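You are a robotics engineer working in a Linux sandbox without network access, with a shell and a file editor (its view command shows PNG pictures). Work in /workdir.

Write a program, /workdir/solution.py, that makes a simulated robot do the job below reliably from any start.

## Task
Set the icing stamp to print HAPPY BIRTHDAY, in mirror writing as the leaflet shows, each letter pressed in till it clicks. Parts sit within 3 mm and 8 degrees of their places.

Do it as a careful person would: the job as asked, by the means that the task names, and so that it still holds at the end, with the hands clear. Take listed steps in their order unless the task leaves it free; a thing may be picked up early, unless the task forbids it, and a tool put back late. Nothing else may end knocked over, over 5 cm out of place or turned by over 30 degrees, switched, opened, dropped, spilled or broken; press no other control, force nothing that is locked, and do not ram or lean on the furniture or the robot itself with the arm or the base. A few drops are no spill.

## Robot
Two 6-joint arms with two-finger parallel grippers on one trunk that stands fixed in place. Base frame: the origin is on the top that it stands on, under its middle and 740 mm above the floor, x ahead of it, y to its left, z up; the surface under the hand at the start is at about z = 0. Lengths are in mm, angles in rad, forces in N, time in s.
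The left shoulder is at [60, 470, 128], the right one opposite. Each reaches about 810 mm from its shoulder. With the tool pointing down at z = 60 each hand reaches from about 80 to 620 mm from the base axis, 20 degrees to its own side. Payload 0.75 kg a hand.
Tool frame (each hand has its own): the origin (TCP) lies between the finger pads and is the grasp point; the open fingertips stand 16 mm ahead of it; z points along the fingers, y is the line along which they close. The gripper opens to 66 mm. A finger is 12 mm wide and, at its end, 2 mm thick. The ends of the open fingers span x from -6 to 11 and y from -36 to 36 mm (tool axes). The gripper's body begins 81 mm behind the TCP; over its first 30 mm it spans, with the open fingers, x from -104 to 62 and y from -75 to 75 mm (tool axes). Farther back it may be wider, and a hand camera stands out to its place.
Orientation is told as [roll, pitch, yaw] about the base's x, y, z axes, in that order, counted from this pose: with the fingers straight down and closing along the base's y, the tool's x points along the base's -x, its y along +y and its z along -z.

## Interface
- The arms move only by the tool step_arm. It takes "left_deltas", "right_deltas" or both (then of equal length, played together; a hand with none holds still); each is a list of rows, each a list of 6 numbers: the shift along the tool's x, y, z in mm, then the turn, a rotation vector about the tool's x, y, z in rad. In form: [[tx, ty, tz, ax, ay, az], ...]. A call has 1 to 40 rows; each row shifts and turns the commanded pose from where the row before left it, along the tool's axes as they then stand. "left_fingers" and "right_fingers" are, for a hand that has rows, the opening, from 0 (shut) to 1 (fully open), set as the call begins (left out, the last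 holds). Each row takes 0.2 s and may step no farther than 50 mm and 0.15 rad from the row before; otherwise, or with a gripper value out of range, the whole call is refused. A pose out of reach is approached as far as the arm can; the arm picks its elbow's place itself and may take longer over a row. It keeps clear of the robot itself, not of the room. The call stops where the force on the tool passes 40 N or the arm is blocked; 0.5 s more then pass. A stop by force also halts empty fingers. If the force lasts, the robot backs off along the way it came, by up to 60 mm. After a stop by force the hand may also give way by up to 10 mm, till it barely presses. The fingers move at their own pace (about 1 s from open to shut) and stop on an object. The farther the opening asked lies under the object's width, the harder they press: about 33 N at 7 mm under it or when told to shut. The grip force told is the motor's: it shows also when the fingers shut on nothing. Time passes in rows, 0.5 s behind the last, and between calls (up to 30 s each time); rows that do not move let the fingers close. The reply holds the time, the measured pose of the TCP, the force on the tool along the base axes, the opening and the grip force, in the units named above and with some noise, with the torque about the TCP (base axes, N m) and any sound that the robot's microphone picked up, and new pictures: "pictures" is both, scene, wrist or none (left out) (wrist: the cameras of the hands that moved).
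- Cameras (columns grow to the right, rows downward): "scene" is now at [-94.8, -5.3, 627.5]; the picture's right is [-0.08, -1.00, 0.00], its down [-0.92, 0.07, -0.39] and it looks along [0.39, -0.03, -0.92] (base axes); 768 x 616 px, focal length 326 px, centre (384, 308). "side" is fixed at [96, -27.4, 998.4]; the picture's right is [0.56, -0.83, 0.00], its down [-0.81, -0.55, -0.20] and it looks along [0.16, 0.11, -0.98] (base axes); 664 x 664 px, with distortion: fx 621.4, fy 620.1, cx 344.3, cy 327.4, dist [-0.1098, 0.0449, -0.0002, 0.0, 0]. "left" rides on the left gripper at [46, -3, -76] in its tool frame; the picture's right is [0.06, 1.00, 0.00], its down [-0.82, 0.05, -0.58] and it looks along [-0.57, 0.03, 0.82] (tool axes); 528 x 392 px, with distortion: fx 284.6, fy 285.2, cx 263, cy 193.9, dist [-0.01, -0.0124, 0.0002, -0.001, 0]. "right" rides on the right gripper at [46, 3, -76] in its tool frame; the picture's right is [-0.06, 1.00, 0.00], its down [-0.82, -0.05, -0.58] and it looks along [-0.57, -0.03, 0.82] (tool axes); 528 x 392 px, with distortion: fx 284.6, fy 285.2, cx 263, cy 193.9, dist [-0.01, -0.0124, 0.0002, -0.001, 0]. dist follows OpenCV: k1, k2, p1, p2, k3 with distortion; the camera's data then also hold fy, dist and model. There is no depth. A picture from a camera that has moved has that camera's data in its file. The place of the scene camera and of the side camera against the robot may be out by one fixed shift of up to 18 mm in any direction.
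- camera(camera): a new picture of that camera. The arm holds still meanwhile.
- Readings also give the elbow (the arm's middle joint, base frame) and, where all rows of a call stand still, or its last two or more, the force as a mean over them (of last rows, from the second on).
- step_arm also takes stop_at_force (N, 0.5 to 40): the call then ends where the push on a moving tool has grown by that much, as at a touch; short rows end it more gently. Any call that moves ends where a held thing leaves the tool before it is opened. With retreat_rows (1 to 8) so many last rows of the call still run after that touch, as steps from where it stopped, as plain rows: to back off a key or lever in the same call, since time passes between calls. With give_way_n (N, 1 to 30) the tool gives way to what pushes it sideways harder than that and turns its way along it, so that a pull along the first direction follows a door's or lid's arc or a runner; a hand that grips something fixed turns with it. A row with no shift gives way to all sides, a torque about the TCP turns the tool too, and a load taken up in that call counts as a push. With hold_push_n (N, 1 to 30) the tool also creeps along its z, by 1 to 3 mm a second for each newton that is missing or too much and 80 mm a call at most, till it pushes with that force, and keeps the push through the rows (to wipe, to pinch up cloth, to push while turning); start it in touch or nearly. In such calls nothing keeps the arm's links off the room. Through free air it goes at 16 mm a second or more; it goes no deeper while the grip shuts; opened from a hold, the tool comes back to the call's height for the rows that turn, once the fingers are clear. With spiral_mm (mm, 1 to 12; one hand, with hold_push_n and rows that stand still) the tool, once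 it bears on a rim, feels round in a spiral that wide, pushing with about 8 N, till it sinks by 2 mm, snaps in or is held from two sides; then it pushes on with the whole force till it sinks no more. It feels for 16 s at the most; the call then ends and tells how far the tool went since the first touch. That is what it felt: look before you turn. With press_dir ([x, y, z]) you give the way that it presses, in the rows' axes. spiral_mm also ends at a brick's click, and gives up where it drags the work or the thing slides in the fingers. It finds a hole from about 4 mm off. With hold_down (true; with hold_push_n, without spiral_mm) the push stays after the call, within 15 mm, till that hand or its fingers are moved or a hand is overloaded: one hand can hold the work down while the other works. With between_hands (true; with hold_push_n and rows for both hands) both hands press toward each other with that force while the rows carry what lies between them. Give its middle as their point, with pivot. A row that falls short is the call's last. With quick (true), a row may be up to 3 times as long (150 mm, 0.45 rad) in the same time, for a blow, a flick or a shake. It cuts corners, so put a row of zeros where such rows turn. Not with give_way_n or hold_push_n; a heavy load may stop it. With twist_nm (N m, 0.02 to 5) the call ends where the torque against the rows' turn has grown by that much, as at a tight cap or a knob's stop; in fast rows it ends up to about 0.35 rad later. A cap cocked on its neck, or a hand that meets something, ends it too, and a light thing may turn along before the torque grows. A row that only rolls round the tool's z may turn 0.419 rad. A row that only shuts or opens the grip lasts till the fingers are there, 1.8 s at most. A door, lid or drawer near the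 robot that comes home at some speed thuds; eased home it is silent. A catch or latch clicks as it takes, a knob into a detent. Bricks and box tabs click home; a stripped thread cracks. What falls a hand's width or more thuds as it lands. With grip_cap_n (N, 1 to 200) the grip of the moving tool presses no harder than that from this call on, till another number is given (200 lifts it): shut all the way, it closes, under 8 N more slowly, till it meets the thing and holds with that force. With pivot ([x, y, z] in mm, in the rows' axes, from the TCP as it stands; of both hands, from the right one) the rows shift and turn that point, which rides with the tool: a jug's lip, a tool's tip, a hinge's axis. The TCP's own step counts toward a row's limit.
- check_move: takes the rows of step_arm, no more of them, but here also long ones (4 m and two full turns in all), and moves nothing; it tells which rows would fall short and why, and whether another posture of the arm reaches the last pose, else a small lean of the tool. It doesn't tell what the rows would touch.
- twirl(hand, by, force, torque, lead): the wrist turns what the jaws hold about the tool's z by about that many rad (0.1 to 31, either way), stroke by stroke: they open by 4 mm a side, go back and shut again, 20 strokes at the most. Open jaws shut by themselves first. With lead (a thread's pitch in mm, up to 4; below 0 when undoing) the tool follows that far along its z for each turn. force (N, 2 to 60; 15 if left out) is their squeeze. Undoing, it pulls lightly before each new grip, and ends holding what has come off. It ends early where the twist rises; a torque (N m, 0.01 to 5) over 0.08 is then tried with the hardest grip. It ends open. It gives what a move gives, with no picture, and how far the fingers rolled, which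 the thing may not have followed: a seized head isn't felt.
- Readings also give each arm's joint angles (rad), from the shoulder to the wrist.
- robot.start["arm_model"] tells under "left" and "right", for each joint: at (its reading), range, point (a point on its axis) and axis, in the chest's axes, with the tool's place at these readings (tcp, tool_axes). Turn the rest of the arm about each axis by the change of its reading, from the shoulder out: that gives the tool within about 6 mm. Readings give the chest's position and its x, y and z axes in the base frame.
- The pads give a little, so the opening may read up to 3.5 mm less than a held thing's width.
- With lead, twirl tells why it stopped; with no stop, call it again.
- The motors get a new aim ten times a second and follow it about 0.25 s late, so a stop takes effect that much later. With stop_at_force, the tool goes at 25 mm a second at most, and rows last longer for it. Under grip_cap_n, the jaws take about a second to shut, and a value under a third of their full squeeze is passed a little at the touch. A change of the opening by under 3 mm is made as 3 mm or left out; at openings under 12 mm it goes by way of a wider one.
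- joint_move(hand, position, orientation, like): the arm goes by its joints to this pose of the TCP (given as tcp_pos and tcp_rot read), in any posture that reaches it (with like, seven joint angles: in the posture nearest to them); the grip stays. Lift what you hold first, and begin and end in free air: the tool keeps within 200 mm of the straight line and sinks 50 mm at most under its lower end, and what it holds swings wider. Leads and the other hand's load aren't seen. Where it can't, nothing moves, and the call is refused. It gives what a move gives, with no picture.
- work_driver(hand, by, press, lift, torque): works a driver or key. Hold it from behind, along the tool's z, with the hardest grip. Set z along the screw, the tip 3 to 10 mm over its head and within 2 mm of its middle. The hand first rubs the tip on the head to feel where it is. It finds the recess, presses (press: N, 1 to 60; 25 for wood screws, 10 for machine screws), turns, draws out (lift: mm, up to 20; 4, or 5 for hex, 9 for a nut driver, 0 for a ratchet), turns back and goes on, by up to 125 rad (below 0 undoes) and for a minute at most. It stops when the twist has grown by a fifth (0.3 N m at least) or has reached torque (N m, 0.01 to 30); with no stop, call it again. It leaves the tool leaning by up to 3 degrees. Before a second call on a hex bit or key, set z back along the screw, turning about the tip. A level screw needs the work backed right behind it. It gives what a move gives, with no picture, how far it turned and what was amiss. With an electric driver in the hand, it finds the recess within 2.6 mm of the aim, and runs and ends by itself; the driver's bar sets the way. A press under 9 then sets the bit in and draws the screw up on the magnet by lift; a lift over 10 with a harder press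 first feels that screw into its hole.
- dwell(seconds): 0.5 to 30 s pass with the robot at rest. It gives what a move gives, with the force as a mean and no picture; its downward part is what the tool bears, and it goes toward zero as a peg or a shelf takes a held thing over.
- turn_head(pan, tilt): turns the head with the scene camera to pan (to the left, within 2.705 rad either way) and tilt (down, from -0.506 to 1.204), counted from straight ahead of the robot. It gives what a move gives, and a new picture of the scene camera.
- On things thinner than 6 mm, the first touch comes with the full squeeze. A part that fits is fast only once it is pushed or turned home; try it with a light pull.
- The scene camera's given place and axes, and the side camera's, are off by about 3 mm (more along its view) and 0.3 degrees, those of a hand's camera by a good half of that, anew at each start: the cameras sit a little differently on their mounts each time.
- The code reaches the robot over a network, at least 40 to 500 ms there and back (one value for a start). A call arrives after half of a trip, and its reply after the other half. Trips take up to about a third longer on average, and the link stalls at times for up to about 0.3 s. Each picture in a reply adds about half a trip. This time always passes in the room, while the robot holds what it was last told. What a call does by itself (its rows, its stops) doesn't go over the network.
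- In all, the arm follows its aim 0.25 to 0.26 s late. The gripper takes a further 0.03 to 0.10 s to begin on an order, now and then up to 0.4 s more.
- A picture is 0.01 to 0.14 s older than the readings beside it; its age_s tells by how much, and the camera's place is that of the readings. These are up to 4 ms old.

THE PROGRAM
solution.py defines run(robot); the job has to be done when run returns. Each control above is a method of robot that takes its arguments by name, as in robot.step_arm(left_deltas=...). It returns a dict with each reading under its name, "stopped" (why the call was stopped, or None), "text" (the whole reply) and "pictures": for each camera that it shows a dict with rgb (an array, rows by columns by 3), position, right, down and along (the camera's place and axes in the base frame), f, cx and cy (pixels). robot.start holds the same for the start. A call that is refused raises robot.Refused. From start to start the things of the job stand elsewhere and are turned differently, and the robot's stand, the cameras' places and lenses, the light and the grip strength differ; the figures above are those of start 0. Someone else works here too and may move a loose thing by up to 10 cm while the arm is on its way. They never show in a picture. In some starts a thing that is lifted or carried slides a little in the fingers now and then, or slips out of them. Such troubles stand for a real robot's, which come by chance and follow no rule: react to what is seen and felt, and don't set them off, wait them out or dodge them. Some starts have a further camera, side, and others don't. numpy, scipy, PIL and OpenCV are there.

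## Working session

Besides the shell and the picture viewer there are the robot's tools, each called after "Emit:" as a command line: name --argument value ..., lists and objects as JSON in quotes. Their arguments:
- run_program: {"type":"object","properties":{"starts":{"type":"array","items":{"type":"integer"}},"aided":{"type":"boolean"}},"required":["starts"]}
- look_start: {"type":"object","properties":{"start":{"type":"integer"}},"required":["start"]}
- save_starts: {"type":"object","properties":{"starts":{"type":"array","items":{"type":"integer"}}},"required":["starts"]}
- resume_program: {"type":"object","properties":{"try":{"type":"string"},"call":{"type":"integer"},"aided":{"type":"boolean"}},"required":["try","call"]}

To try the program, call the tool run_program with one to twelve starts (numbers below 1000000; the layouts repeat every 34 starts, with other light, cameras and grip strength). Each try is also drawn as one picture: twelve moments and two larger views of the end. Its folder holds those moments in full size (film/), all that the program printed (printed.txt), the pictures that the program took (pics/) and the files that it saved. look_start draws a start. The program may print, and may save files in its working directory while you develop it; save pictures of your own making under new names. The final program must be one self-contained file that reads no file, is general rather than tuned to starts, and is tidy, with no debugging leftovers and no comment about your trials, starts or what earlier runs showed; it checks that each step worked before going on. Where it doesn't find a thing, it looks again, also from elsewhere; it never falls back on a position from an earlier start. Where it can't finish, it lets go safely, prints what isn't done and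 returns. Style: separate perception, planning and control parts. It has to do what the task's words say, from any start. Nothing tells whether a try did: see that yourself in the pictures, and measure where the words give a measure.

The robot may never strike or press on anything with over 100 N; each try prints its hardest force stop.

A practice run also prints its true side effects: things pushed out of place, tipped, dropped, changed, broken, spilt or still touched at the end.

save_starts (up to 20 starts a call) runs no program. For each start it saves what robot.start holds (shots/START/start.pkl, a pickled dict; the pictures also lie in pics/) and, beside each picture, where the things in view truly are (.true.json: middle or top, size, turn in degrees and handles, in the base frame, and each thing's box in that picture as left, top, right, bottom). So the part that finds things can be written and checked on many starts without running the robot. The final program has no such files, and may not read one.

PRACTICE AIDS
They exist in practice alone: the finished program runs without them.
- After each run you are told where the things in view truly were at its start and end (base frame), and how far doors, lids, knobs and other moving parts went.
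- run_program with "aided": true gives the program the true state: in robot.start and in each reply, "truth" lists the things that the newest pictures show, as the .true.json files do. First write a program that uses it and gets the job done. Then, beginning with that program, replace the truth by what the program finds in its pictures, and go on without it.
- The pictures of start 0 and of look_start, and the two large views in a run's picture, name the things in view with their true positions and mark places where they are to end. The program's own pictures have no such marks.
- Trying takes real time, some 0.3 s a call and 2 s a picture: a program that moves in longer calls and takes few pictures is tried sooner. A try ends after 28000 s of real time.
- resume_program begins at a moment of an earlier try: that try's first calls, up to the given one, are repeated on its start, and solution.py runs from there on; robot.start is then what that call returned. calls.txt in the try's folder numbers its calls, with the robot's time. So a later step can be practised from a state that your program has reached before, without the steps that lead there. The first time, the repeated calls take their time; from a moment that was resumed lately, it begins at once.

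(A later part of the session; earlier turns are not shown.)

View /workdir/v/a.png

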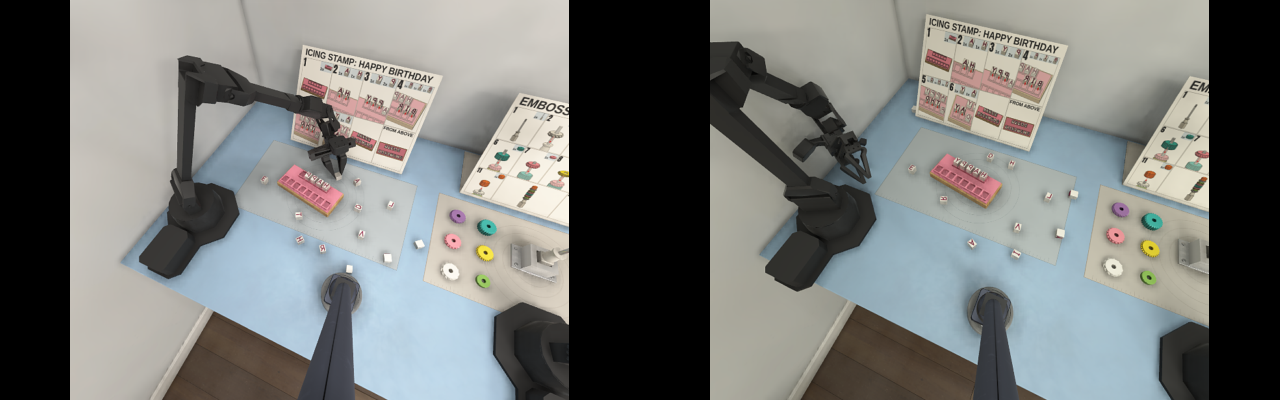

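```bash
cd /workdir && ls && wc -l src/*.py && cat src/a_head.py
```

```text
build.py
c1.py
c2.py
cams0.pkl
crop.py
dev.py
dev_tail.py
e1.py
e2.py
e3.py
e4.py
ed.py
g1.py
g2.py
g3.py
g4.py
g5.py
g6.py
k1.py
k2.py
kin0.py
l1.py
l2.py
l3.py
leaf_all.py
leaflets.pkl
lib.py
m1.py
m2.pkl
m2.py
m3.py
m4.py
mont.py
p1.py
p2.py
pics
runs
s1.py
s2.py
shots
show.py
sim_plan.py
solution.py
src
src_v1
start0
t1.py
t10.py
t11.py
t12.py
t13.py
t2.py
t3.py
t4.py
t5.py
t6.py
t7.py
t8.py
t9.py
t9b.py
trace.txt
truths.py
v
  255 src/a_head.py
  529 src/b_percep.py
   56 src/c_calib.py
  453 src/d_plan.py
  138 src/f_arm.py
  357 src/g_job.py
 1788 total
"""Sets an icing stamp to print HAPPY BIRTHDAY.

Loose letter tiles are found in the pictures, stood upright, read, and pressed
into their sockets in the order of the leaflet. The file has four parts:
geometry and models, perception, planning, control.
"""
from contextlib import suppress
from dataclasses import dataclass, field
from functools import cached_property
from itertools import islice, product

import cv2
import numpy as np
from scipy.optimize import least_squares
from scipy.spatial.transform import Rotation

# =============================================================================
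# Geometry and models (mm, rad; a pose is a 4 x 4 matrix)
# =============================================================================
X, Y, Z = np.eye(3)
DEG = np.pi / 180


def frame(rotation=np.eye(3), origin=(0, 0, 0)):
    pose = np.eye(4)
    pose[:3, :3], pose[:3, 3] = rotation, origin
    return pose


def inverse(pose):
    return frame(pose[:3, :3].T, -pose[:3, 3] @ pose[:3, :3])


def apply(pose, points):
    return np.asarray(points) @ pose[:3, :3].T + pose[:3, 3]


def shifted(pose, shift):
    return frame(pose[:3, :3], pose[:3, 3] + shift)


def rot_x(angle):
    c, s = np.cos(angle), np.sin(angle)
    return np.array([[1, 0, 0], [0, c, -s], [0, s, c]])


def rot_y(angle):
    c, s = np.cos(angle), np.sin(angle)
    return np.array([[c, 0, s], [0, 1, 0], [-s, 0, c]])


def rot_z(angle):
    c, s = np.cos(angle), np.sin(angle)
    return np.array([[c, -s, 0], [s, c, 0], [0, 0, 1]])


def from_rotvec(vector):
    return cv2.Rodrigues(np.array(vector, float))[0]


def to_rotvec(rotation):
    return Rotation.from_matrix(rotation).as_rotvec()


def difference(pose, reference):
    """Turn and shift that take `reference` to `pose`, along the outer axes."""
    return np.r_[to_rotvec(pose[:3, :3] @ reference[:3, :3].T), pose[:3, 3] - reference[:3, 3]]


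def distance(a, b):
    return float(np.linalg.norm(a[:3, 3] - b[:3, 3]))


def heading(vector):
    return float(np.arctan2(vector[1], vector[0]))


def wrap(angle):
    return (angle + np.pi) % (2 * np.pi) - np.pi


def unit(vectors):
    return vectors / (np.linalg.norm(vectors, axis=-1, keepdims=True) + 1e-9)


# The stamp's frame lies on the table under its middle, y toward the short row.
# Seen from above, the text runs from +x to -x: mirror writing.
ROWS = (("HAPPY", 24.0), ("BIRTHDAY", -24.0))
TEXT = "".join(word for word, _ in ROWS)
SOCKETS = np.array([[((len(word) - 1) / 2 - i) * 23.0, y] for word, y in ROWS for i in range(len(word))])
MOUTH = np.array([9.4, 11.4])
RIM = 33.0
FLOOR = 26.0
STAMP_HALF = np.array([102.0, 46.0])
PLATE_HALF = np.array([98.0, 42.0])
PLATE_THICKNESS = 2.0
WALL = 2.0

# A tile's frame lies in the middle of its body, the letter on +z, its head toward +y.
TILE_HALF = np.array([8.0, 10.0, 10.0])
TILE_ROUND = 0.35
LETTER_HALF = np.array([6.3, 8.6])
LETTER_HEIGHT = 2.4
STROKE_RADIUS = 1.25
BOWL = [(-3.8, 7.3), (0.5, 7.3), (3.5, 6.1), (5, 3.1), (3.5, 0.1), (0.5, -1.1), (-3.8, -1.1)]
STEM = [(-3.8, -7.3), (-3.8, 7.3)]
FONT = {
    "A": [[(-5.2, -7.3), (0, 7.3), (5.2, -7.3)], [(-3.4, -2.5), (3.4, -2.5)]],
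    "B": [STEM, [(-3.8, 7.3), (1, 7.3), (3.4, 6.3), (4.3, 3.8), (3.4, 1.3), (1, 0.3), (-3.8, 0.3)],
          [(1, 0.3), (4, -0.9), (5, -3.5), (4, -6.2), (1, -7.3), (-3.8, -7.3)]],
    "D": [STEM, [(-3.8, 7.3), (-0.2, 7.3), (3.2, 5.8), (5, 1.8), (5, -1.8), (3.2, -5.8), (-0.2, -7.3), (-3.8, -7.3)]],
    "E": [[(4.5, 7.3), (-3.8, 7.3), (-3.8, -7.3), (4.5, -7.3)], [(-3.8, 0), (3, 0)]],
    "H": [[(-4.4, -7.3), (-4.4, 7.3)], [(4.4, -7.3), (4.4, 7.3)], [(-4.4, 0), (4.4, 0)]],
    "I": [[(0, -7.3), (0, 7.3)], [(-2.6, 7.3), (2.6, 7.3)], [(-2.6, -7.3), (2.6, -7.3)]],
    "L": [[(-3.8, 7.3), (-3.8, -7.3), (4.5, -7.3)]],
    "P": [STEM, BOWL],
    "R": [STEM, BOWL, [(0.3, -1.1), (5, -7.3)]],
    "T": [[(0, -7.3), (0, 7.3)], [(-5.2, 7.3), (5.2, 7.3)]],
    "V": [[(-5.2, 7.3), (0, -7.3), (5.2, 7.3)]],
    "Y": [[(-5.2, 7.3), (0, 0), (5.2, 7.3)], [(0, 0), (0, -7.3)]],
}
REVERSIBLE = "HI"
HALF_TURN = frame(rot_z(np.pi))

# A leaflet's frame lies on the table in the middle of its foot; it leans back toward +x.
LEAFLET_HALF_WIDTH, LEAFLET_LENGTH, LEAFLET_LEAN = 211.2, 301.6, 30 * DEG

# Tool frame: the middle of the fingers' ends, and the outline of an open finger.
TIP = np.array([4.0, 0.0, 16.0])
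TIP_HALF_WIDTH = 5.1
FULL_OPENING = 66.0
FINGER_OUTLINE = np.array([[12.1, 40.3, 0], [9.1, 32.9, 16], [-1.1, 32.8, 16], [-8.2, 35.0, 0]])
TOOL_DOWN = np.diag([-1.0, 1.0, -1.0])


class Linkage:
    """Closed-form kinematics of one arm: waist, shoulder, elbow, forearm roll, wrist pitch, wrist roll."""
    UPPER_ARM, CRANK = float(np.hypot(59.55, 300)), float(np.arctan2(59.55, 300))
    FOREARM, HAND = 300.0, 199.8
    FLANGE = np.array([[0.0, 0, 1], [0, 1, 0], [-1, 0, 0]])
    REACH = 597.0
    LOW = np.array([-2.2, -0.8, 0.3, -2.0, 0.25, -2.93])
    HIGH = np.array([2.2, 1.12, 2.95, 2.0, 2.11, 2.93])
    STIFFNESS = np.array([43.0, 265.0, 227.0, 10.0, 37.0, 10.4]) * 1e3

    def __init__(self, side):
        self.shoulder = np.array([60.0, 470.0 if side == "left" else -470.0, 128.0])

    def chain(self, angles):
        """The elbow's and the wrist's places and the tool's pose."""
        waist = rot_z(angles[0])
        elbow = self.shoulder + waist @ rot_y(angles[1] + self.CRANK) @ Z * self.UPPER_ARM
        forearm = waist @ rot_y(angles[1] + angles[2] - np.pi / 2)
        wrist = elbow + forearm[:, 0] * self.FOREARM
        rotation = forearm @ rot_x(angles[3]) @ rot_y(angles[4]) @ rot_x(angles[5]) @ self.FLANGE
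        return elbow, wrist, frame(rotation, wrist + rotation[:, 2] * self.HAND)

    def tool(self, angles):
        return self.chain(angles)[2]

    def crank(self, angles):
        """The corner of the upper arm, which stands out behind the elbow."""
        return self.shoulder + rot_z(angles[0]) @ rot_y(angles[1]) @ Z * 300

    def wrist_from_shoulder(self, pose):
        return pose[:3, 3] - pose[:3, 2] * self.HAND - self.shoulder

    def solve(self, pose):
        """Joint angles for a tool pose, with the elbow up; limits are not heeded."""
        wrist = self.wrist_from_shoulder(pose)
        a, b, span = self.UPPER_ARM, self.FOREARM, np.linalg.norm(wrist)
        at_shoulder = np.arccos(np.clip((a * a + span * span - b * b) / (2 * a * span), -1, 1))
        at_elbow = np.arccos(np.clip((a * a + b * b - span * span) / (2 * a * b), -1, 1))
        waist = heading(wrist)
        shoulder = np.arctan2(np.hypot(*wrist[:2]), wrist[2]) - at_shoulder - self.CRANK
        elbow = np.pi - at_elbow + self.CRANK
        m = (rot_z(waist) @ rot_y(shoulder + elbow - np.pi / 2)).T @ pose[:3, :3] @ self.FLANGE.T
        return np.array([waist, shoulder, elbow, np.arctan2(m[1, 0], -m[2, 0]),
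                         np.arccos(np.clip(m[0, 0], -1, 1)), np.arctan2(m[0, 1], m[0, 2])])

    def reaches(self, pose, slack=0.0):
        """Whether a pose lies well inside the arm's reach and its joints' limits."""
        if np.linalg.norm(self.wrist_from_shoulder(pose)) > self.REACH + 1e-3:
            return False
        angles = self.solve(pose)
        return bool((angles > self.LOW - slack).all() and (angles < self.HIGH + slack).all())

    def give(self, angles, point, force):
        """How far the joints' commands must lead for a point of the tool to push with a force."""
        places = np.array([apply(self.tool(angles + turn), point) for turn in 1e-4 * np.eye(6)])
        return (places - apply(self.tool(angles), point)) / 1e-4 @ force / self.STIFFNESS

    def drawn_in(self, pose):
        """A pose, moved level toward the shoulder as far as it is out of reach."""
        wrist = self.wrist_from_shoulder(pose)
        excess = np.hypot(*wrist[:2]) - np.sqrt(max(self.REACH ** 2 - wrist[2] ** 2, 0))
        return shifted(pose, -max(excess, 0) * unit(wrist * [1, 1, 0]))


def socket_pose(index, lift=0.0):
    """The pose of a tile in its socket, or `lift` higher, in the stamp's frame."""
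    return frame(origin=(*SOCKETS[index], FLOOR + TILE_HALF[2] + lift))


def corners(low, high):
    return np.array(list(product(*zip(low, high))), float)


def tile_box(margin=0.0):
    """The lowest and the highest corner of a tile with its letter."""
    return -TILE_HALF - margin, TILE_HALF + LETTER_HEIGHT * Z + margin


def leaflet_corners(margin=0.0):
    side, low, high = LEAFLET_HALF_WIDTH + margin, -margin, LEAFLET_LENGTH + margin
    return np.array([[0, side, low], [0, side, high], [0, -side, high], [0, -side, low]]) @ rot_y(LEAFLET_LEAN).T


def rest_height(rotation):
    """Height of a tile's middle over the surface that it rests on."""
    return float(abs(rotation[2]) @ TILE_HALF + (LETTER_HEIGHT if rotation[2, 2] < -0.9 else 0))


def levelled(pose, level=0.0):
    """A tile's pose once it has come to rest on the face that is nearest to the bottom."""
    axis = abs(pose[2, :3]).argmax()
    up = pose[:3, axis] * np.sign(pose[2, axis])
    rotation = from_rotvec(unit(np.cross(up, Z)) * np.arccos(min(up[2], 1))) @ pose[:3, :3]
    return frame(rotation, (*pose[:2, 3], level + rest_height(rotation)))


def laid_flat(pose):
    return frame(rot_z(heading(pose[:3, 0])), (*pose[:2, 3], 0))


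def is_upright(pose):
    return pose[2, 2] > 0.8


def hand_points(opening):
    """Points on the gripper's surface in the tool frame: the fingers' and the body's."""
    rises = [0, 4, 8, 12, 16, 23, 30, 38, 46, 56, 66, 77]
    known = [0, 16, 46, 56, 88]
    fingers = []
    for rise in rises:
        back, front = np.interp(rise, known, [-1.1, -8.2, -21, -26, -26]), np.interp(rise, known, [9.1, 12.1, 25, 30, 30])
        inner, outer = np.interp(rise, known, [0, 1, 3, 4, 4]), np.interp(rise, known, [2, 8, 21, 23, 24])
        for x, y, side in product(np.linspace(back, front, 3), (inner, outer), (-1, 1)):
            fingers.append([x, side * (opening / 2 + y), TIP[2] - rise])
    rail = product((-20, 20), np.linspace(-75, 75, 13), (-72, -97))
    camera = product((33, 46, 62), (-12, 0, 12), (-70, -92))
    outline = [(-35, -84), (-50, -84), (-66, -85), (-82, -86), (-100, -87), (-105, -100), (-110, -113), (-100, -140)]
    bracket = [(x, y, z) for x, z in outline for y in np.linspace(-29, 29, 5)]
    return np.array(fingers), np.array([*rail, *camera, *bracket], float)
```

```bash
cd /workdir && cat src/d_plan.py
```

```text
# =============================================================================
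# Planning
# =============================================================================
@dataclass
class Solid:
    """A box, or a cylinder about its z."""
    pose: np.ndarray
    half: tuple
    round: bool = False


def pillar(x, y, radius, height):
    return Solid(frame(origin=(x, y, 0)), (radius, radius, height), True)


def leaflet_solid(pose, margin):
    """A leaflet with the wedge that it leans on."""
    middle = pose @ frame(rot_y(LEAFLET_LEAN)) @ frame(origin=(65, 0, LEAFLET_LENGTH / 2))
    return Solid(middle, np.array([65, LEAFLET_HALF_WIDTH, LEAFLET_LENGTH / 2]) + margin)


def bench_solids(neighbour, margin):
    """The two walls and the other kit, which keep their places against that kit's leaflet."""
    boxes = [((295, 0), (100, 1500, 1200)), ((0, 1157), (1200, 100, 1200)),
             ((-160, 0), (150, 235, 28)), ((-160, 0), (55, 55, 225))]
    return [leaflet_solid(neighbour, margin),
            *(Solid(frame(origin=neighbour[:3, 3] + [*middle, 0]), np.add(half, margin)) for middle, half in boxes)]


ROBOT_SOLIDS = [pillar(0, 0, 44, 22), Solid(frame(rot_y(-12 * DEG)), (30, 30, 700), True),
                *(pillar(60, y, radius, height) for y in (-470, 470) for radius, height in ((112, 25), (85, 190)))]
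# Before the first look, the hands keep out of all space in which something tall may stand.
UNSEEN_SOLIDS = [Solid(frame(origin=(300, 698, 0)), (900, 100, 1200)), Solid(frame(origin=(340, -440, 0)), (100, 100, 225)),
                 *(leaflet_solid(frame(origin=(420, y, 0)), 5) for y in (-440, -100, 220))]


class Room:
    """What the hand has to keep clear of."""

    def __init__(self, solids):
        self.axes = np.array([solid.pose[:3, :3] for solid in solids])
        self.middles = np.array([solid.pose[:3, 3] for solid in solids])
        self.halves = np.array([solid.half for solid in solids], float)
        self.round = np.array([solid.round for solid in solids])

    def distances(self, points):
        local = abs((points[None] - self.middles[:, None]) @ self.axes)
        local[self.round, :, 0] = np.hypot(local[self.round, :, 0], local[self.round, :, 1])
        local[self.round, :, 1] = 0
        excess = local - self.halves[:, None]
        return (np.linalg.norm(np.maximum(excess, 0), axis=2) + np.minimum(excess.max(2), 0)).min(0)


def hand_at(tip, yaw, tilt=0.0):
    """The tool pose with the fingers' ends at a point, the camera opposite `yaw` and lowered by `tilt`."""
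    rotation = rot_z(yaw) @ rot_y(-tilt) @ TOOL_DOWN
    return frame(rotation, np.asarray(tip, float) - rotation @ TIP)


def backed(pose, length):
    """A tool pose drawn back from its work, halfway between straight up and along the fingers."""
    return shifted(pose, length * unit(Z - pose[:3, 2]))


def line(start, end, shift=30.0, turn=0.1):
    """Evenly spaced poses after `start`, up to `end`."""
    change = difference(end, start)
    count = int(np.ceil(max(np.linalg.norm(change[:3]) / turn, np.linalg.norm(change[3:]) / shift, 1)))
    return [frame(from_rotvec(change[:3] * part) @ start[:3, :3], start[:3, 3] + change[3:] * part)
            for part in np.arange(1, count + 1) / count]


class Planner:
    """Clearances and paths for one arm."""
    FINGER_MARGIN, BODY_MARGIN, LINK_RADIUS, CRANK_RADIUS, LOAD_RADIUS = 3.0, 7.0, 52.0, 62.0, 17.0
    TRAVEL_HEIGHTS = (70.0, 100.0, 150.0, 220.0, 320.0, 45.0)
    TRAVEL_MARGIN = 8.0
    TRAVEL_SLACK = 0.07

    def __init__(self, linkage):
        self.linkage = linkage
        self.parking = hand_at((290, 440, 320), -0.1) if linkage.shoulder[1] > 0 else hand_at((290, -420, 320), 0.2)
        self.shapes = {}

    def link_clearance(self, pose, room, slack=0.0):
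        """The room to spare round the arm's links; below zero they are too close or the pose is out of reach."""
        if not self.linkage.reaches(pose, slack):
            return -np.inf
        angles = self.linkage.solve(pose)
        elbow, wrist, _ = self.linkage.chain(angles)
        links = [*np.linspace(elbow, wrist, 6), *apply(pose, np.outer([-130, -165, -230], Z))]
        gaps = room.distances(np.array([*links, self.linkage.crank(angles)]))
        return float(min(gaps[:-1].min() - self.LINK_RADIUS, gaps[-1] - self.CRANK_RADIUS))

    def clearance(self, pose, opening, room, laden=False, slack=0.0):
        """The room to spare round the whole arm, with the hand and what it holds."""
        spare = self.link_clearance(pose, room, slack)
        if spare == -np.inf:
            return spare
        if round(opening) not in self.shapes:
            self.shapes[round(opening)] = hand_points(round(opening))
        fingers, body = (apply(pose, points) for points in self.shapes[round(opening)])
        gaps = room.distances(np.vstack([fingers, body, apply(pose, TIP)]))
        return float(min(spare, gaps[:len(fingers)].min() - self.FINGER_MARGIN,
                         min(gaps[len(fingers):-1].min(), body[:, 2].min()) - self.BODY_MARGIN,
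                         gaps[-1] - self.LOAD_RADIUS if laden else np.inf))

    def raised(self, pose, height):
        return self.linkage.drawn_in(shifted(pose, max(height - apply(pose, TIP)[2], 0) * Z))

    def swing(self, start, end):
        """Poses in which the joints turn evenly while the fingertips keep to an even arc."""
        first, last = self.linkage.solve(start), self.linkage.solve(end)
        axis = self.linkage.shoulder * [1, 1, 0]
        tips = [apply(pose, TIP) - axis for pose in (start, end)]
        polar = np.array([[heading(tip), np.hypot(*tip[:2]), tip[2]] for tip in tips])
        arc = np.linalg.norm((polar[1] - polar[0]) * [polar[:, 1].max(), 1, 1])
        count = int(np.ceil(max(arc / 28, np.linalg.norm(last - first) / 0.11, 1)))
        path = []
        for part in np.arange(1, count + 1) / count:
            rotation = self.linkage.tool(first + (last - first) * part)[:3, :3]
            azimuth, radius, height = polar[0] + (polar[1] - polar[0]) * part
            tip = axis + [radius * np.cos(azimuth), radius * np.sin(azimuth), height]
            path.append(self.linkage.drawn_in(frame(rotation, tip - rotation @ TIP)))
        return path

    def route(self, start, goal, opening, room, laden=False):
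        """A clear path, if need be by way of the parking pose, or None."""
        for stops in ([start, goal], [start, self.parking, goal]):
            hops = [self.hop(a, b, opening, room, laden) for a, b in zip(stops, stops[1:])]
            if all(hops):
                return sum(hops, [])
        return None

    def hop(self, start, goal, opening, room, laden):
        """A low and clear path that rises, swings over and comes down on the goal, or None."""
        best = (-np.inf, None)
        for rank, height in enumerate(self.TRAVEL_HEIGHTS):
            first, last = self.raised(start, height), self.raised(goal, height)
            rise, descent = line(start, first), line(last, goal)
            if min(self.link_clearance(pose, room, self.TRAVEL_SLACK) for pose in rise[1:] + descent) < -5:
                continue
            for detour, swing in enumerate(self.swings(first, last)):
                spare = self.TRAVEL_MARGIN
                for pose in swing:
                    if spare > -1:
                        spare = min(spare, self.clearance(pose, opening, room, laden, self.TRAVEL_SLACK))
                merit = spare - 0.8 * rank - 0.5 * detour
                if spare > -1 and merit > best[0]:
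                    best = (merit, rise + swing + descent)
                if spare == self.TRAVEL_MARGIN:
                    return best[1]
        return best[1]

    def swings(self, start, end):
        """The direct swing, then some in which the hand turns upright at an easy reach."""
        yield self.swing(start, end)
        ends = np.array([self.linkage.solve(start), self.linkage.solve(end)])
        height = max(apply(start, TIP)[2], apply(end, TIP)[2])
        inward = -np.sign(self.linkage.shoulder[1])
        for azimuth in (inward * np.clip(inward * ends[:, 0].mean(), 0.35, 1.1), inward * 0.8):
            tip = self.linkage.shoulder * [1, 1, 0] + rot_z(azimuth) @ [330, 0, height]
            stops = [start, *(hand_at(tip, azimuth - np.clip(roll, -2.8, 2.8)) for roll in ends[:, 5]), end]
            yield [pose for a, b in zip(stops, stops[1:]) for pose in self.swing(a, b)]


@dataclass(eq=False)
class Tile:
    """What is known of a loose tile: first its spot, after a close look its pose, then its letter."""
    spot: np.ndarray
    pose: np.ndarray = None
    letter: str = None
    viewpoints: list = field(default_factory=list)
    moves: int = 0
    setbacks: int = 0

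    def forget(self):
        self.pose = self.letter = None

    def put(self, pose):
        self.pose, self.spot = pose, pose[:2, 3].copy()

    def in_turn(self, options):
        """Options, starting further down the list the more often this tile has given trouble."""
        first = self.setbacks // 2 % max(len(options), 1)
        return options[first:] + options[:first]

    @property
    def solid(self):
        if self.pose is None:
            return pillar(*self.spot, 18, 23)
        return Solid(self.pose @ frame(origin=LETTER_HEIGHT / 2 * Z), TILE_HALF + 1 + LETTER_HEIGHT / 2 * Z)


@dataclass
class Workplace:
    """What is known of the table; `doubt` is how far the furniture may be from where it is thought."""
    stamp: np.ndarray = None
    leaflet: np.ndarray = None
    neighbour: np.ndarray = None
    doubt: float = 20.0
    tiles: list = field(default_factory=list)
    seated: list = field(default_factory=list)
    blanks: list = field(default_factory=list)

    def furniture(self):
        if self.neighbour is None:
            return ROBOT_SOLIDS + UNSEEN_SOLIDS
        return [*ROBOT_SOLIDS, leaflet_solid(self.leaflet, self.doubt), *bench_solids(self.neighbour, self.doubt)]

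    def room(self, without=None):
        solids = self.furniture() + [tile.solid for tile in self.tiles if tile is not without]
        if self.stamp is not None:
            solids.append(Solid(self.stamp, (*STAMP_HALF, RIM)))
            solids += [Solid(self.stamp @ socket_pose(index), TILE_HALF + LETTER_HEIGHT * Z) for index in self.seated]
        return Room(solids)

    def note_tiles(self, view):
        """Adds the white spots in a view that are no part of something known and not already ruled out."""
        known = [apply(self.stamp, corners((*-STAMP_HALF, 0), (*STAMP_HALF, RIM)))]
        known += [apply(self.stamp @ socket_pose(index), corners(*tile_box(4))) for index in self.seated]
        known += [apply(pose, leaflet_corners(4)) for pose in (self.leaflet, self.neighbour)]
        furniture = Room(self.furniture())
        for spot in find_tile_spots(view.without(*known)):
            point = np.r_[spot, 14.0]
            way = unit(view.pose[:3, 3] - point)
            gaps = furniture.distances(point + way * np.arange(0, 200, 4.0)[:, None])
            new = all(np.linalg.norm(spot - other) > 16 for other in self.blanks + [tile.spot for tile in self.tiles])
            if new and way[2] > 0.55 and gaps[0] > 4 and gaps.min() > -6:
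                self.tiles.append(Tile(spot))

    def twin_of(self, tile):
        """Another entry for the same tile, if there is one."""
        return next((other for other in self.tiles if other is not tile and np.linalg.norm(other.spot - tile.spot) < 13), None)

    def candidate(self, letter):
        """The tile to work on for a letter: one that bears it, or else the handiest of those not yet read."""
        def rank(tile):
            return tile.setbacks // 3, not tile.letter, tile.pose is None, np.linalg.norm(tile.spot - self.stamp[:2, 3])

        return min((tile for tile in self.tiles if tile.letter in (letter, None) and tile.setbacks < 9), key=rank, default=None)


@dataclass
class Grip:
    """A way to take a tile: the arm, the tool's pose in the tile's frame and the opening beforehand."""
    side: str
    hold: np.ndarray
    opening: float
    spare: float

    @property
    def is_square(self):
        return abs(self.hold[:3, 1]).max() > 0.99

    def fits(self, width):
        """Whether fingers shut to this width hold the tile; in a skew hold it may swing square."""
        expected = grip_width(self.hold)
        return (expected if self.is_square else 2 * TILE_HALF.min()) - 3.5 < width < expected + 1.5


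@dataclass
class Move:
    """A grip, and the pose in which the tile is let go."""
    grip: Grip
    place: np.ndarray


def grip_width(hold):
    return 2 * float(abs(hold[:3, 1]) @ (TILE_HALF + LETTER_HEIGHT / 2 * Z))


def hold_toward(pose, toward, tilt, rise=0.0):
    return inverse(pose) @ hand_at(pose[:3, 3] + rise * Z, heading(toward), tilt)


def level_axes(pose):
    return [sign * axis for axis in pose[:3, :3].T if abs(axis[2]) < 0.5 for sign in (1, -1)]


class Tactics:
    """Chooses where to look from, how to take a tile and where to put it.

    A lying tile is taken with the hand leaning over its letter and set down with the hand leaning
    the other way, which stands it up. Where there is no room for that, it is first put elsewhere.
    """
    HOVER = 30.0
    TAKE_TILT, LEAVE_TILT = 45 * DEG, -37 * DEG
    SETTING_RISE = 2.5
    AMPLE = 6.0

    def __init__(self, planners, workplace):
        self.planners, self.workplace = planners, workplace

    # ---- Looking
    def stamp_viewpoints(self, side, count):
        """Poses from which the stamp is seen, as unlike as can be, the most upright one first."""
        planner, room = self.planners[side], self.workplace.room()
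        centre = apply(self.workplace.stamp, RIM * Z)
        azimuth = heading(centre - planner.linkage.shoulder)
        poses = []
        leans = [np.zeros(3)] + [rot_z(azimuth + way * DEG) @ Y * -angle * DEG
                                 for way in (0, 40, -40, 90, -90, 180) for angle in (25, 42)]
        for lean, yaw in product(leans, np.arange(-150, 151, 50) * DEG):
            rotation = from_rotvec(lean) @ rot_z(azimuth + yaw) @ TOOL_DOWN
            if (rotation @ [-0.33, 0, 0.94])[2] > -0.68:
                continue
            options = (frame(rotation, centre - rotation @ [20 - 0.33 * far, 0, far]) for far in (100, 140, 190, 250, 320))
            poses += islice((pose for pose in options if apply(pose, TIP)[2] > 90
                             and planner.clearance(pose, FULL_OPENING, room) > 30), 1)
        if not poses:
            return []
        angles = np.array([planner.linkage.solve(pose) for pose in poses])
        chosen = [int(np.argmin([distance(pose, self.workplace.stamp) / 100 + 3 * pose[2, 2] for pose in poses]))]
        while len(chosen) < min(count, len(poses)):
            unlike = np.linalg.norm((angles[:, None] - angles[chosen]) * [3, 3, 3, 2, 2, 0.7], axis=2).min(1)
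            chosen.append(int(unlike.argmax()))
        return [poses[index] for index in chosen[:1] + sorted(chosen[1:], key=lambda index: angles[index, 5])]

    def viewpoint(self, spot, used, away=58.0):
        """The arm and the pose for a look down on a spot, from a side unlike the `used` poses'; or None."""
        room, options = self.workplace.room(), []
        for side, planner in self.planners.items():
            azimuth = heading(spot - planner.linkage.shoulder[:2])
            for yaw, tilt in product(np.arange(-135, 136, 45) * DEG, np.array([0, -15, -30, -42, 15, 30]) * DEG):
                pose = backed(hand_at((*spot, 12), azimuth + yaw, tilt), away)
                alike = max([pose[:3, 0] @ other[:3, 0] + 1 for other in used], default=0)
                options.append((abs(tilt + 8 * DEG) + 0.05 * abs(yaw) + 0.7 * alike + 0.6 * (side == "right"), side, pose))
        for _, side, pose in sorted(options, key=lambda option: option[0]):
            if self.planners[side].clearance(pose, FULL_OPENING, room) > Planner.TRAVEL_MARGIN:
                return side, pose
        return None

    def sweep(self):
        """Viewpoints from which the hands' cameras see round the stamp and then over the whole table."""
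        round_stamp = apply(self.workplace.stamp, [[0, 70, 0], [0, -70, 0], [125, 0, 0], [-125, 0, 0]])
        back = self.workplace.leaflet[0, 3]
        table = [(x, y) for y in (-130, 70, 280, 490) for x in (100, 230, back - 150, back - 40, back + 60)]
        viewpoints = (self.viewpoint(np.array(spot[:2]), [], 150) for spot in [*round_stamp, *table])
        return [viewpoint for viewpoint in viewpoints if viewpoint is not None]

    # ---- Gripping
    def spare(self, side, tool, opening, room):
        """The room to spare at a tool pose and over it; little is left where the arm cannot rise to travel."""
        planner, hover = self.planners[side], backed(tool, self.HOVER)
        spare = planner.clearance(tool, opening, room)
        if spare < 0:
            return spare
        aloft = planner.link_clearance(planner.raised(hover, planner.TRAVEL_HEIGHTS[0]), room, planner.TRAVEL_SLACK)
        return min(spare, planner.clearance(hover, opening, room), max(aloft, 0.5))

    def grips(self, side, pose, holds, room):
        """Those of the holds, each given with a cost, for which there is room; the best first."""
        options = []
        for hold, cost in holds:
            for gap, extra in ((14, 0), (9, 2)):
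                opening = grip_width(hold) + gap
                spare = self.spare(side, pose @ hold, opening, room)
                if spare > 0:
                    options.append((cost + extra - min(spare, self.AMPLE), Grip(side, hold, opening, spare - extra)))
                if spare > self.AMPLE or spare == -np.inf:
                    break
        return [grip for _, grip in sorted(options, key=lambda option: option[0])]

    def turning_holds(self, pose):
        """Holds from which a quarter turn brings the letter nearer to the top."""
        sides = level_axes(pose) if pose[2, 2] < -0.8 else [] if is_upright(pose) else [-pose[:3, 2]]
        return [(hold_toward(pose, toward, self.TAKE_TILT), 0) for toward in sides]

    def shifting_holds(self, pose):
        holds = [(hold_toward(pose, toward, tilt * DEG), abs(tilt) / 20)
                 for toward in level_axes(pose) for tilt in (0, 12, -12, 24, -24, 36, -36, 45)]
        return [(hold, cost + 2 * abs(hold[2, 1])) for hold, cost in holds]

    def skew_holds(self, pose):
        """Holds across a tile's corners, good only for getting it out of a tight place."""
        return [(hold_toward(pose, rot_z(skew * DEG) @ toward, tilt * DEG), abs(tilt) / 20 + abs(skew) / 8)
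                for toward in level_axes(pose) for skew in (15, -15, 30, -30, 45) for tilt in (0, 15, -15, 30, -30, 45, -45)]

    def setting_holds(self, index):
        """Holds on an upright tile with which the left hand fits over a socket."""
        room, holds = self.workplace.room(), []
        for toward, tilt in product((X, -X), (0, 12, -12, 24, -24)):
            hold = hold_toward(frame(), toward, tilt * DEG, self.SETTING_RISE + abs(tilt) / 20)
            tool = self.workplace.stamp @ socket_pose(index, 12) @ hold
            spare = self.spare("left", tool, grip_width(hold) + 10, room)
            if spare > 0:
                holds.append((hold, abs(tilt) / 3 + (toward[0] < 0) - min(spare, self.AMPLE)))
        return holds

    def setting_grip(self, tile, index):
        """The grip with which a tile goes straight into its socket, or None."""
        if not is_upright(tile.pose):
            return None
        holds, room = self.setting_holds(index), self.workplace.room(tile)
        grips = self.grips("left", tile.pose, holds, room)
        if not grips and tile.letter in REVERSIBLE:
            tile.put(tile.pose @ HALF_TURN)
            grips = self.grips("left", tile.pose, holds, room)
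        return tile.in_turn(grips)[0] if grips else None

    # ---- Putting down
    def free_spots(self, near, room):
        """Spots in easy reach of the left arm with room round them, the nearest first."""
        spots = ground_grid(np.arange(100.0, 520, 18), np.arange(-90.0, 410, 18), 10).reshape(-1, 3)
        reach = np.linalg.norm((spots - self.planners["left"].linkage.shoulder)[:, :2], axis=1)
        gaps = room.distances(spots)
        cost = np.linalg.norm(spots[:, :2] - near, axis=1) + 2 * np.maximum(abs(reach - 400) - 90, 0) - 3 * gaps.clip(0, 55)
        return [spots[index, :2] for index in np.argsort(cost) if gaps[index] > 32 and 240 < reach[index] < 570]

    def prospect(self, pose, room, index):
        """The room that the left hand will have for its next step with a tile."""
        if not is_upright(pose):
            return max([grip.spare for grip in self.grips("left", pose, self.turning_holds(pose), room)], default=-1)
        if index is not None:
            return max([grip.spare for grip in self.grips("left", pose, self.setting_holds(index), room)], default=-1)
        return min(self.spare("left", pose @ hold_toward(frame(), toward, 0), 34, room) for toward in (X, -X))

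    def placing(self, tile, grip, turn, index):
        """A move that puts a gripped tile where it is handy, after the hand's tilt has changed by `turn`."""
        room = self.workplace.room(tile)
        tool = tile.pose @ grip.hold
        rotation = from_rotvec(-turn * tool[:3, 1]) @ tile.pose[:3, :3]
        height = abs(rotation[2]) @ TILE_HALF + LETTER_HEIGHT * (rotation[2, 2] < -0.8) + 0.7
        shoulder = self.planners[grip.side].linkage.shoulder[:2]
        spots = [spot for spot in self.free_spots(tile.spot, room) if np.linalg.norm(spot - shoulder) < 690]
        best = (0, None)
        for count, spot in enumerate(spots):
            for yaw in np.array([0, 30, -30, 60, -60, 90, -90, 120, -120, 150, -150, 180]) * DEG:
                place = frame(rot_z(yaw) @ rotation, (*spot, height))
                spare = self.spare(grip.side, place @ grip.hold, grip.opening, room)
                if spare > best[0]:
                    best = max(best, (min(spare, self.prospect(levelled(place), room, index)), Move(grip, place)),
                               key=lambda option: option[0])
                if best[0] > self.AMPLE + 2 - count / 10:
                    return best[1]
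        return best[1]

    def move(self, tile, index=None):
        """The next move that brings a tile nearer to standing ready for its socket (if known), or None."""
        room = self.workplace.room(tile)
        turning = (self.turning_holds(tile.pose), self.LEAVE_TILT - self.TAKE_TILT)
        shifting, skew = (self.shifting_holds(tile.pose), 0.0), (self.skew_holds(tile.pose), 0.0)
        ways = tile.in_turn([*product(self.planners, (turning, shifting)), *product(self.planners, [skew])])
        for least, (side, (holds, turn)) in product((2.0, -np.inf), ways):
            grips = [grip for grip in self.grips(side, tile.pose, holds, room) if grip.spare > least]
            for grip in tile.in_turn(grips)[:3]:
                move = self.placing(tile, grip, turn, index)
                if move is not None:
                    return move
        return None
```

```bash
cd /workdir && cat src/f_arm.py
```

```text
# =============================================================================
# Control
# =============================================================================
class Setback(Exception):
    """A step did not go as planned."""


class NoPath(Setback):
    """An arm was not moved, for want of a clear path."""


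class Arm:
    """Moves one arm to true poses, making up for the errors of its readings and the friction of its joints."""
    FRICTION = np.array([5.5, 8.0, 6.0, 2.0, 1.5, 5.0]) * 1e-3
    SMALLEST_TURN = np.array([1.0, 1.0, 1.5, 7.0, 7.0, 7.0]) * 1e-3

    def __init__(self, robot, side):
        self.robot, self.side = robot, side
        self.linkage = Linkage(side)
        self.planner = Planner(self.linkage)
        self.opening = FULL_OPENING
        self.clicks = self.stops = 0
        self.read(robot.start)
        self.command = self.reading
        self.sag, self.friction = np.zeros(6), self.FRICTION.copy()
        self.stated_mount = inverse(self.reading) @ stated_camera_pose(robot.start["pictures"][side])
        self.calibration = Calibration(self.linkage, self.stated_mount)

    # ---- Readings
    def read(self, reply):
        rotation = Rotation.from_euler("xyz", reply[f"{self.side}_tcp_rot"]).as_matrix() @ TOOL_DOWN
        self.reading = frame(rotation, reply[f"{self.side}_tcp_pos"])
        self.angles = self.linkage.solve(self.reading)
        self.width = float(reply[f"{self.side}_width"])
        self.force = np.array(reply[f"{self.side}_contact_force"], float)
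        self.clicks += any(line.startswith("heard") and ("snap" in line or "click" in line)
                           for line in reply.get("text", "").splitlines())
        self.reply = reply

    @property
    def laden(self):
        return self.opening == 0 and self.width > 10

    @property
    def pose(self):
        return self.calibration.tool(self.angles)

    @property
    def lag(self):
        """How far each joint's command lies ahead of the joint."""
        return self.linkage.solve(self.command) - self.angles

    def look(self):
        self.send([self.command], pictures="wrist")
        return self.calibration.view(self.reply["pictures"][self.side], self.angles)

    # ---- Commands
    def send(self, commands, **options):
        """Plays commanded poses; the pictures come with the last call."""
        poses = [self.command]
        for command in commands:
            poses += line(poses[-1], command, 48.0, 0.145)
        steps = [inverse(a) @ b for a, b in zip(poses, poses[1:])]
        rows = [[float(value) for value in (*step[:3, 3], *to_rotvec(step[:3, :3]))] for step in steps]
        pictures = {"pictures": options.pop("pictures")} if "pictures" in options else {}
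        options[f"{self.side}_fingers"] = self.opening / FULL_OPENING
        for first in range(0, len(rows), 40):
            options[f"{self.side}_deltas"] = rows[first:first + 40]
            self.read(self.robot.step_arm(**options, **(pictures if first + 40 >= len(rows) else {})))
            self.command = poses[min(first + 40, len(rows))]
            if self.reply["stopped"]:
                self.command, self.stops = self.reading, self.stops + 1
                raise Setback(f"the {self.side} arm was stopped: {self.reply['stopped']}")

    def aim(self, pose):
        """The joint readings at which the tool truly has a pose."""
        return self.linkage.solve(pose) - self.calibration.offsets

    def travel(self, path):
        """Runs along a path, to within the play of the joints."""
        commands = [self.linkage.tool(self.aim(pose) + self.sag) for pose in path]
        self.send(commands + commands[-1:])
        self.sag = np.clip(self.sag, self.lag - self.friction, self.lag + self.friction)

    def fine_aim(self, goal):
        """Like `aim`, but wrist joints that are nearly right stay, and the large joints make up for them."""
        aim = self.aim(goal)
        aim[3:] = np.where(abs(aim - self.angles) > self.SMALLEST_TURN, aim, self.angles)[3:]
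        tip = apply(self.calibration.tool(aim), TIP)
        effects = [(apply(self.calibration.tool(aim + turn), TIP) - tip) / 1e-4 for turn in 1e-4 * np.eye(6)[:3]]
        aim[:3] += np.linalg.solve(np.transpose(effects), apply(goal, TIP) - tip)
        return aim

    def advance(self, goal, boost=0.0, **options):
        """A short move in which each joint's command leads it by its sag and friction."""
        before, lag, aim = self.angles, self.lag, self.fine_aim(goal)
        ways = np.sign(aim - before) * (abs(aim - before) > self.SMALLEST_TURN)
        lead = self.sag + ways * (self.friction + boost)
        count = len(line(self.pose, goal, 7.0, 0.04))
        commands = [self.linkage.tool(np.where(ways != 0, angles + lead, before + lag))
                    for angles in np.linspace(before, aim, count + 1)[1:]]
        self.send(commands + commands[-1:], **options)
        return ways, (self.angles - before) * ways > 1e-3

    def settle(self, goal, shift=1.0, turn=DEG, tries=6):
        """Moves to a nearby pose in free air and corrects till it is there, learning how the joints lag."""
        boost = np.zeros(6)
        for count in range(tries):
            miss = difference(self.pose @ frame(origin=TIP), goal @ frame(origin=TIP))
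            if np.linalg.norm(miss[3:] * [1, 1, 0.6]) < shift and np.linalg.norm(miss[:3]) < turn:
                break
            ways, moved = self.advance(goal, boost)
            surprise = (self.lag - self.sag - ways * self.friction) * moved
            self.sag += surprise * (0.4 if count else 0.7)
            self.friction = np.clip(self.friction + 0.15 * bool(count) * ways * surprise, 0, 2.5 * self.FRICTION)
            boost = (boost + 2e-3) * ((ways != 0) & ~moved)

    def go(self, goal, room):
        path = self.planner.route(self.pose, goal, self.opening, room, self.laden)
        if path is None:
            raise NoPath(f"the {self.side} arm has no clear path")
        self.travel(path)

    def press(self, point, force):
        """Pushes straight down with a point of the tool for a moment, then eases off."""
        start = self.linkage.solve(self.command)
        pushing = self.angles + self.sag + self.linkage.give(self.angles, point, -force * Z)
        self.send([self.linkage.tool(start + part * (pushing - start)) for part in (0.3, 0.6, 0.8, 1, 1, 1)])
        self.send([self.linkage.tool(start + part * (pushing - start)) for part in (0.5, 0, 0)])

    def rise(self, height):
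        self.travel(line(self.pose, self.linkage.drawn_in(shifted(self.pose, height * Z)), 12.0))

    def set_fingers(self, opening):
        self.opening = opening
        self.send([self.command] * 5)
```

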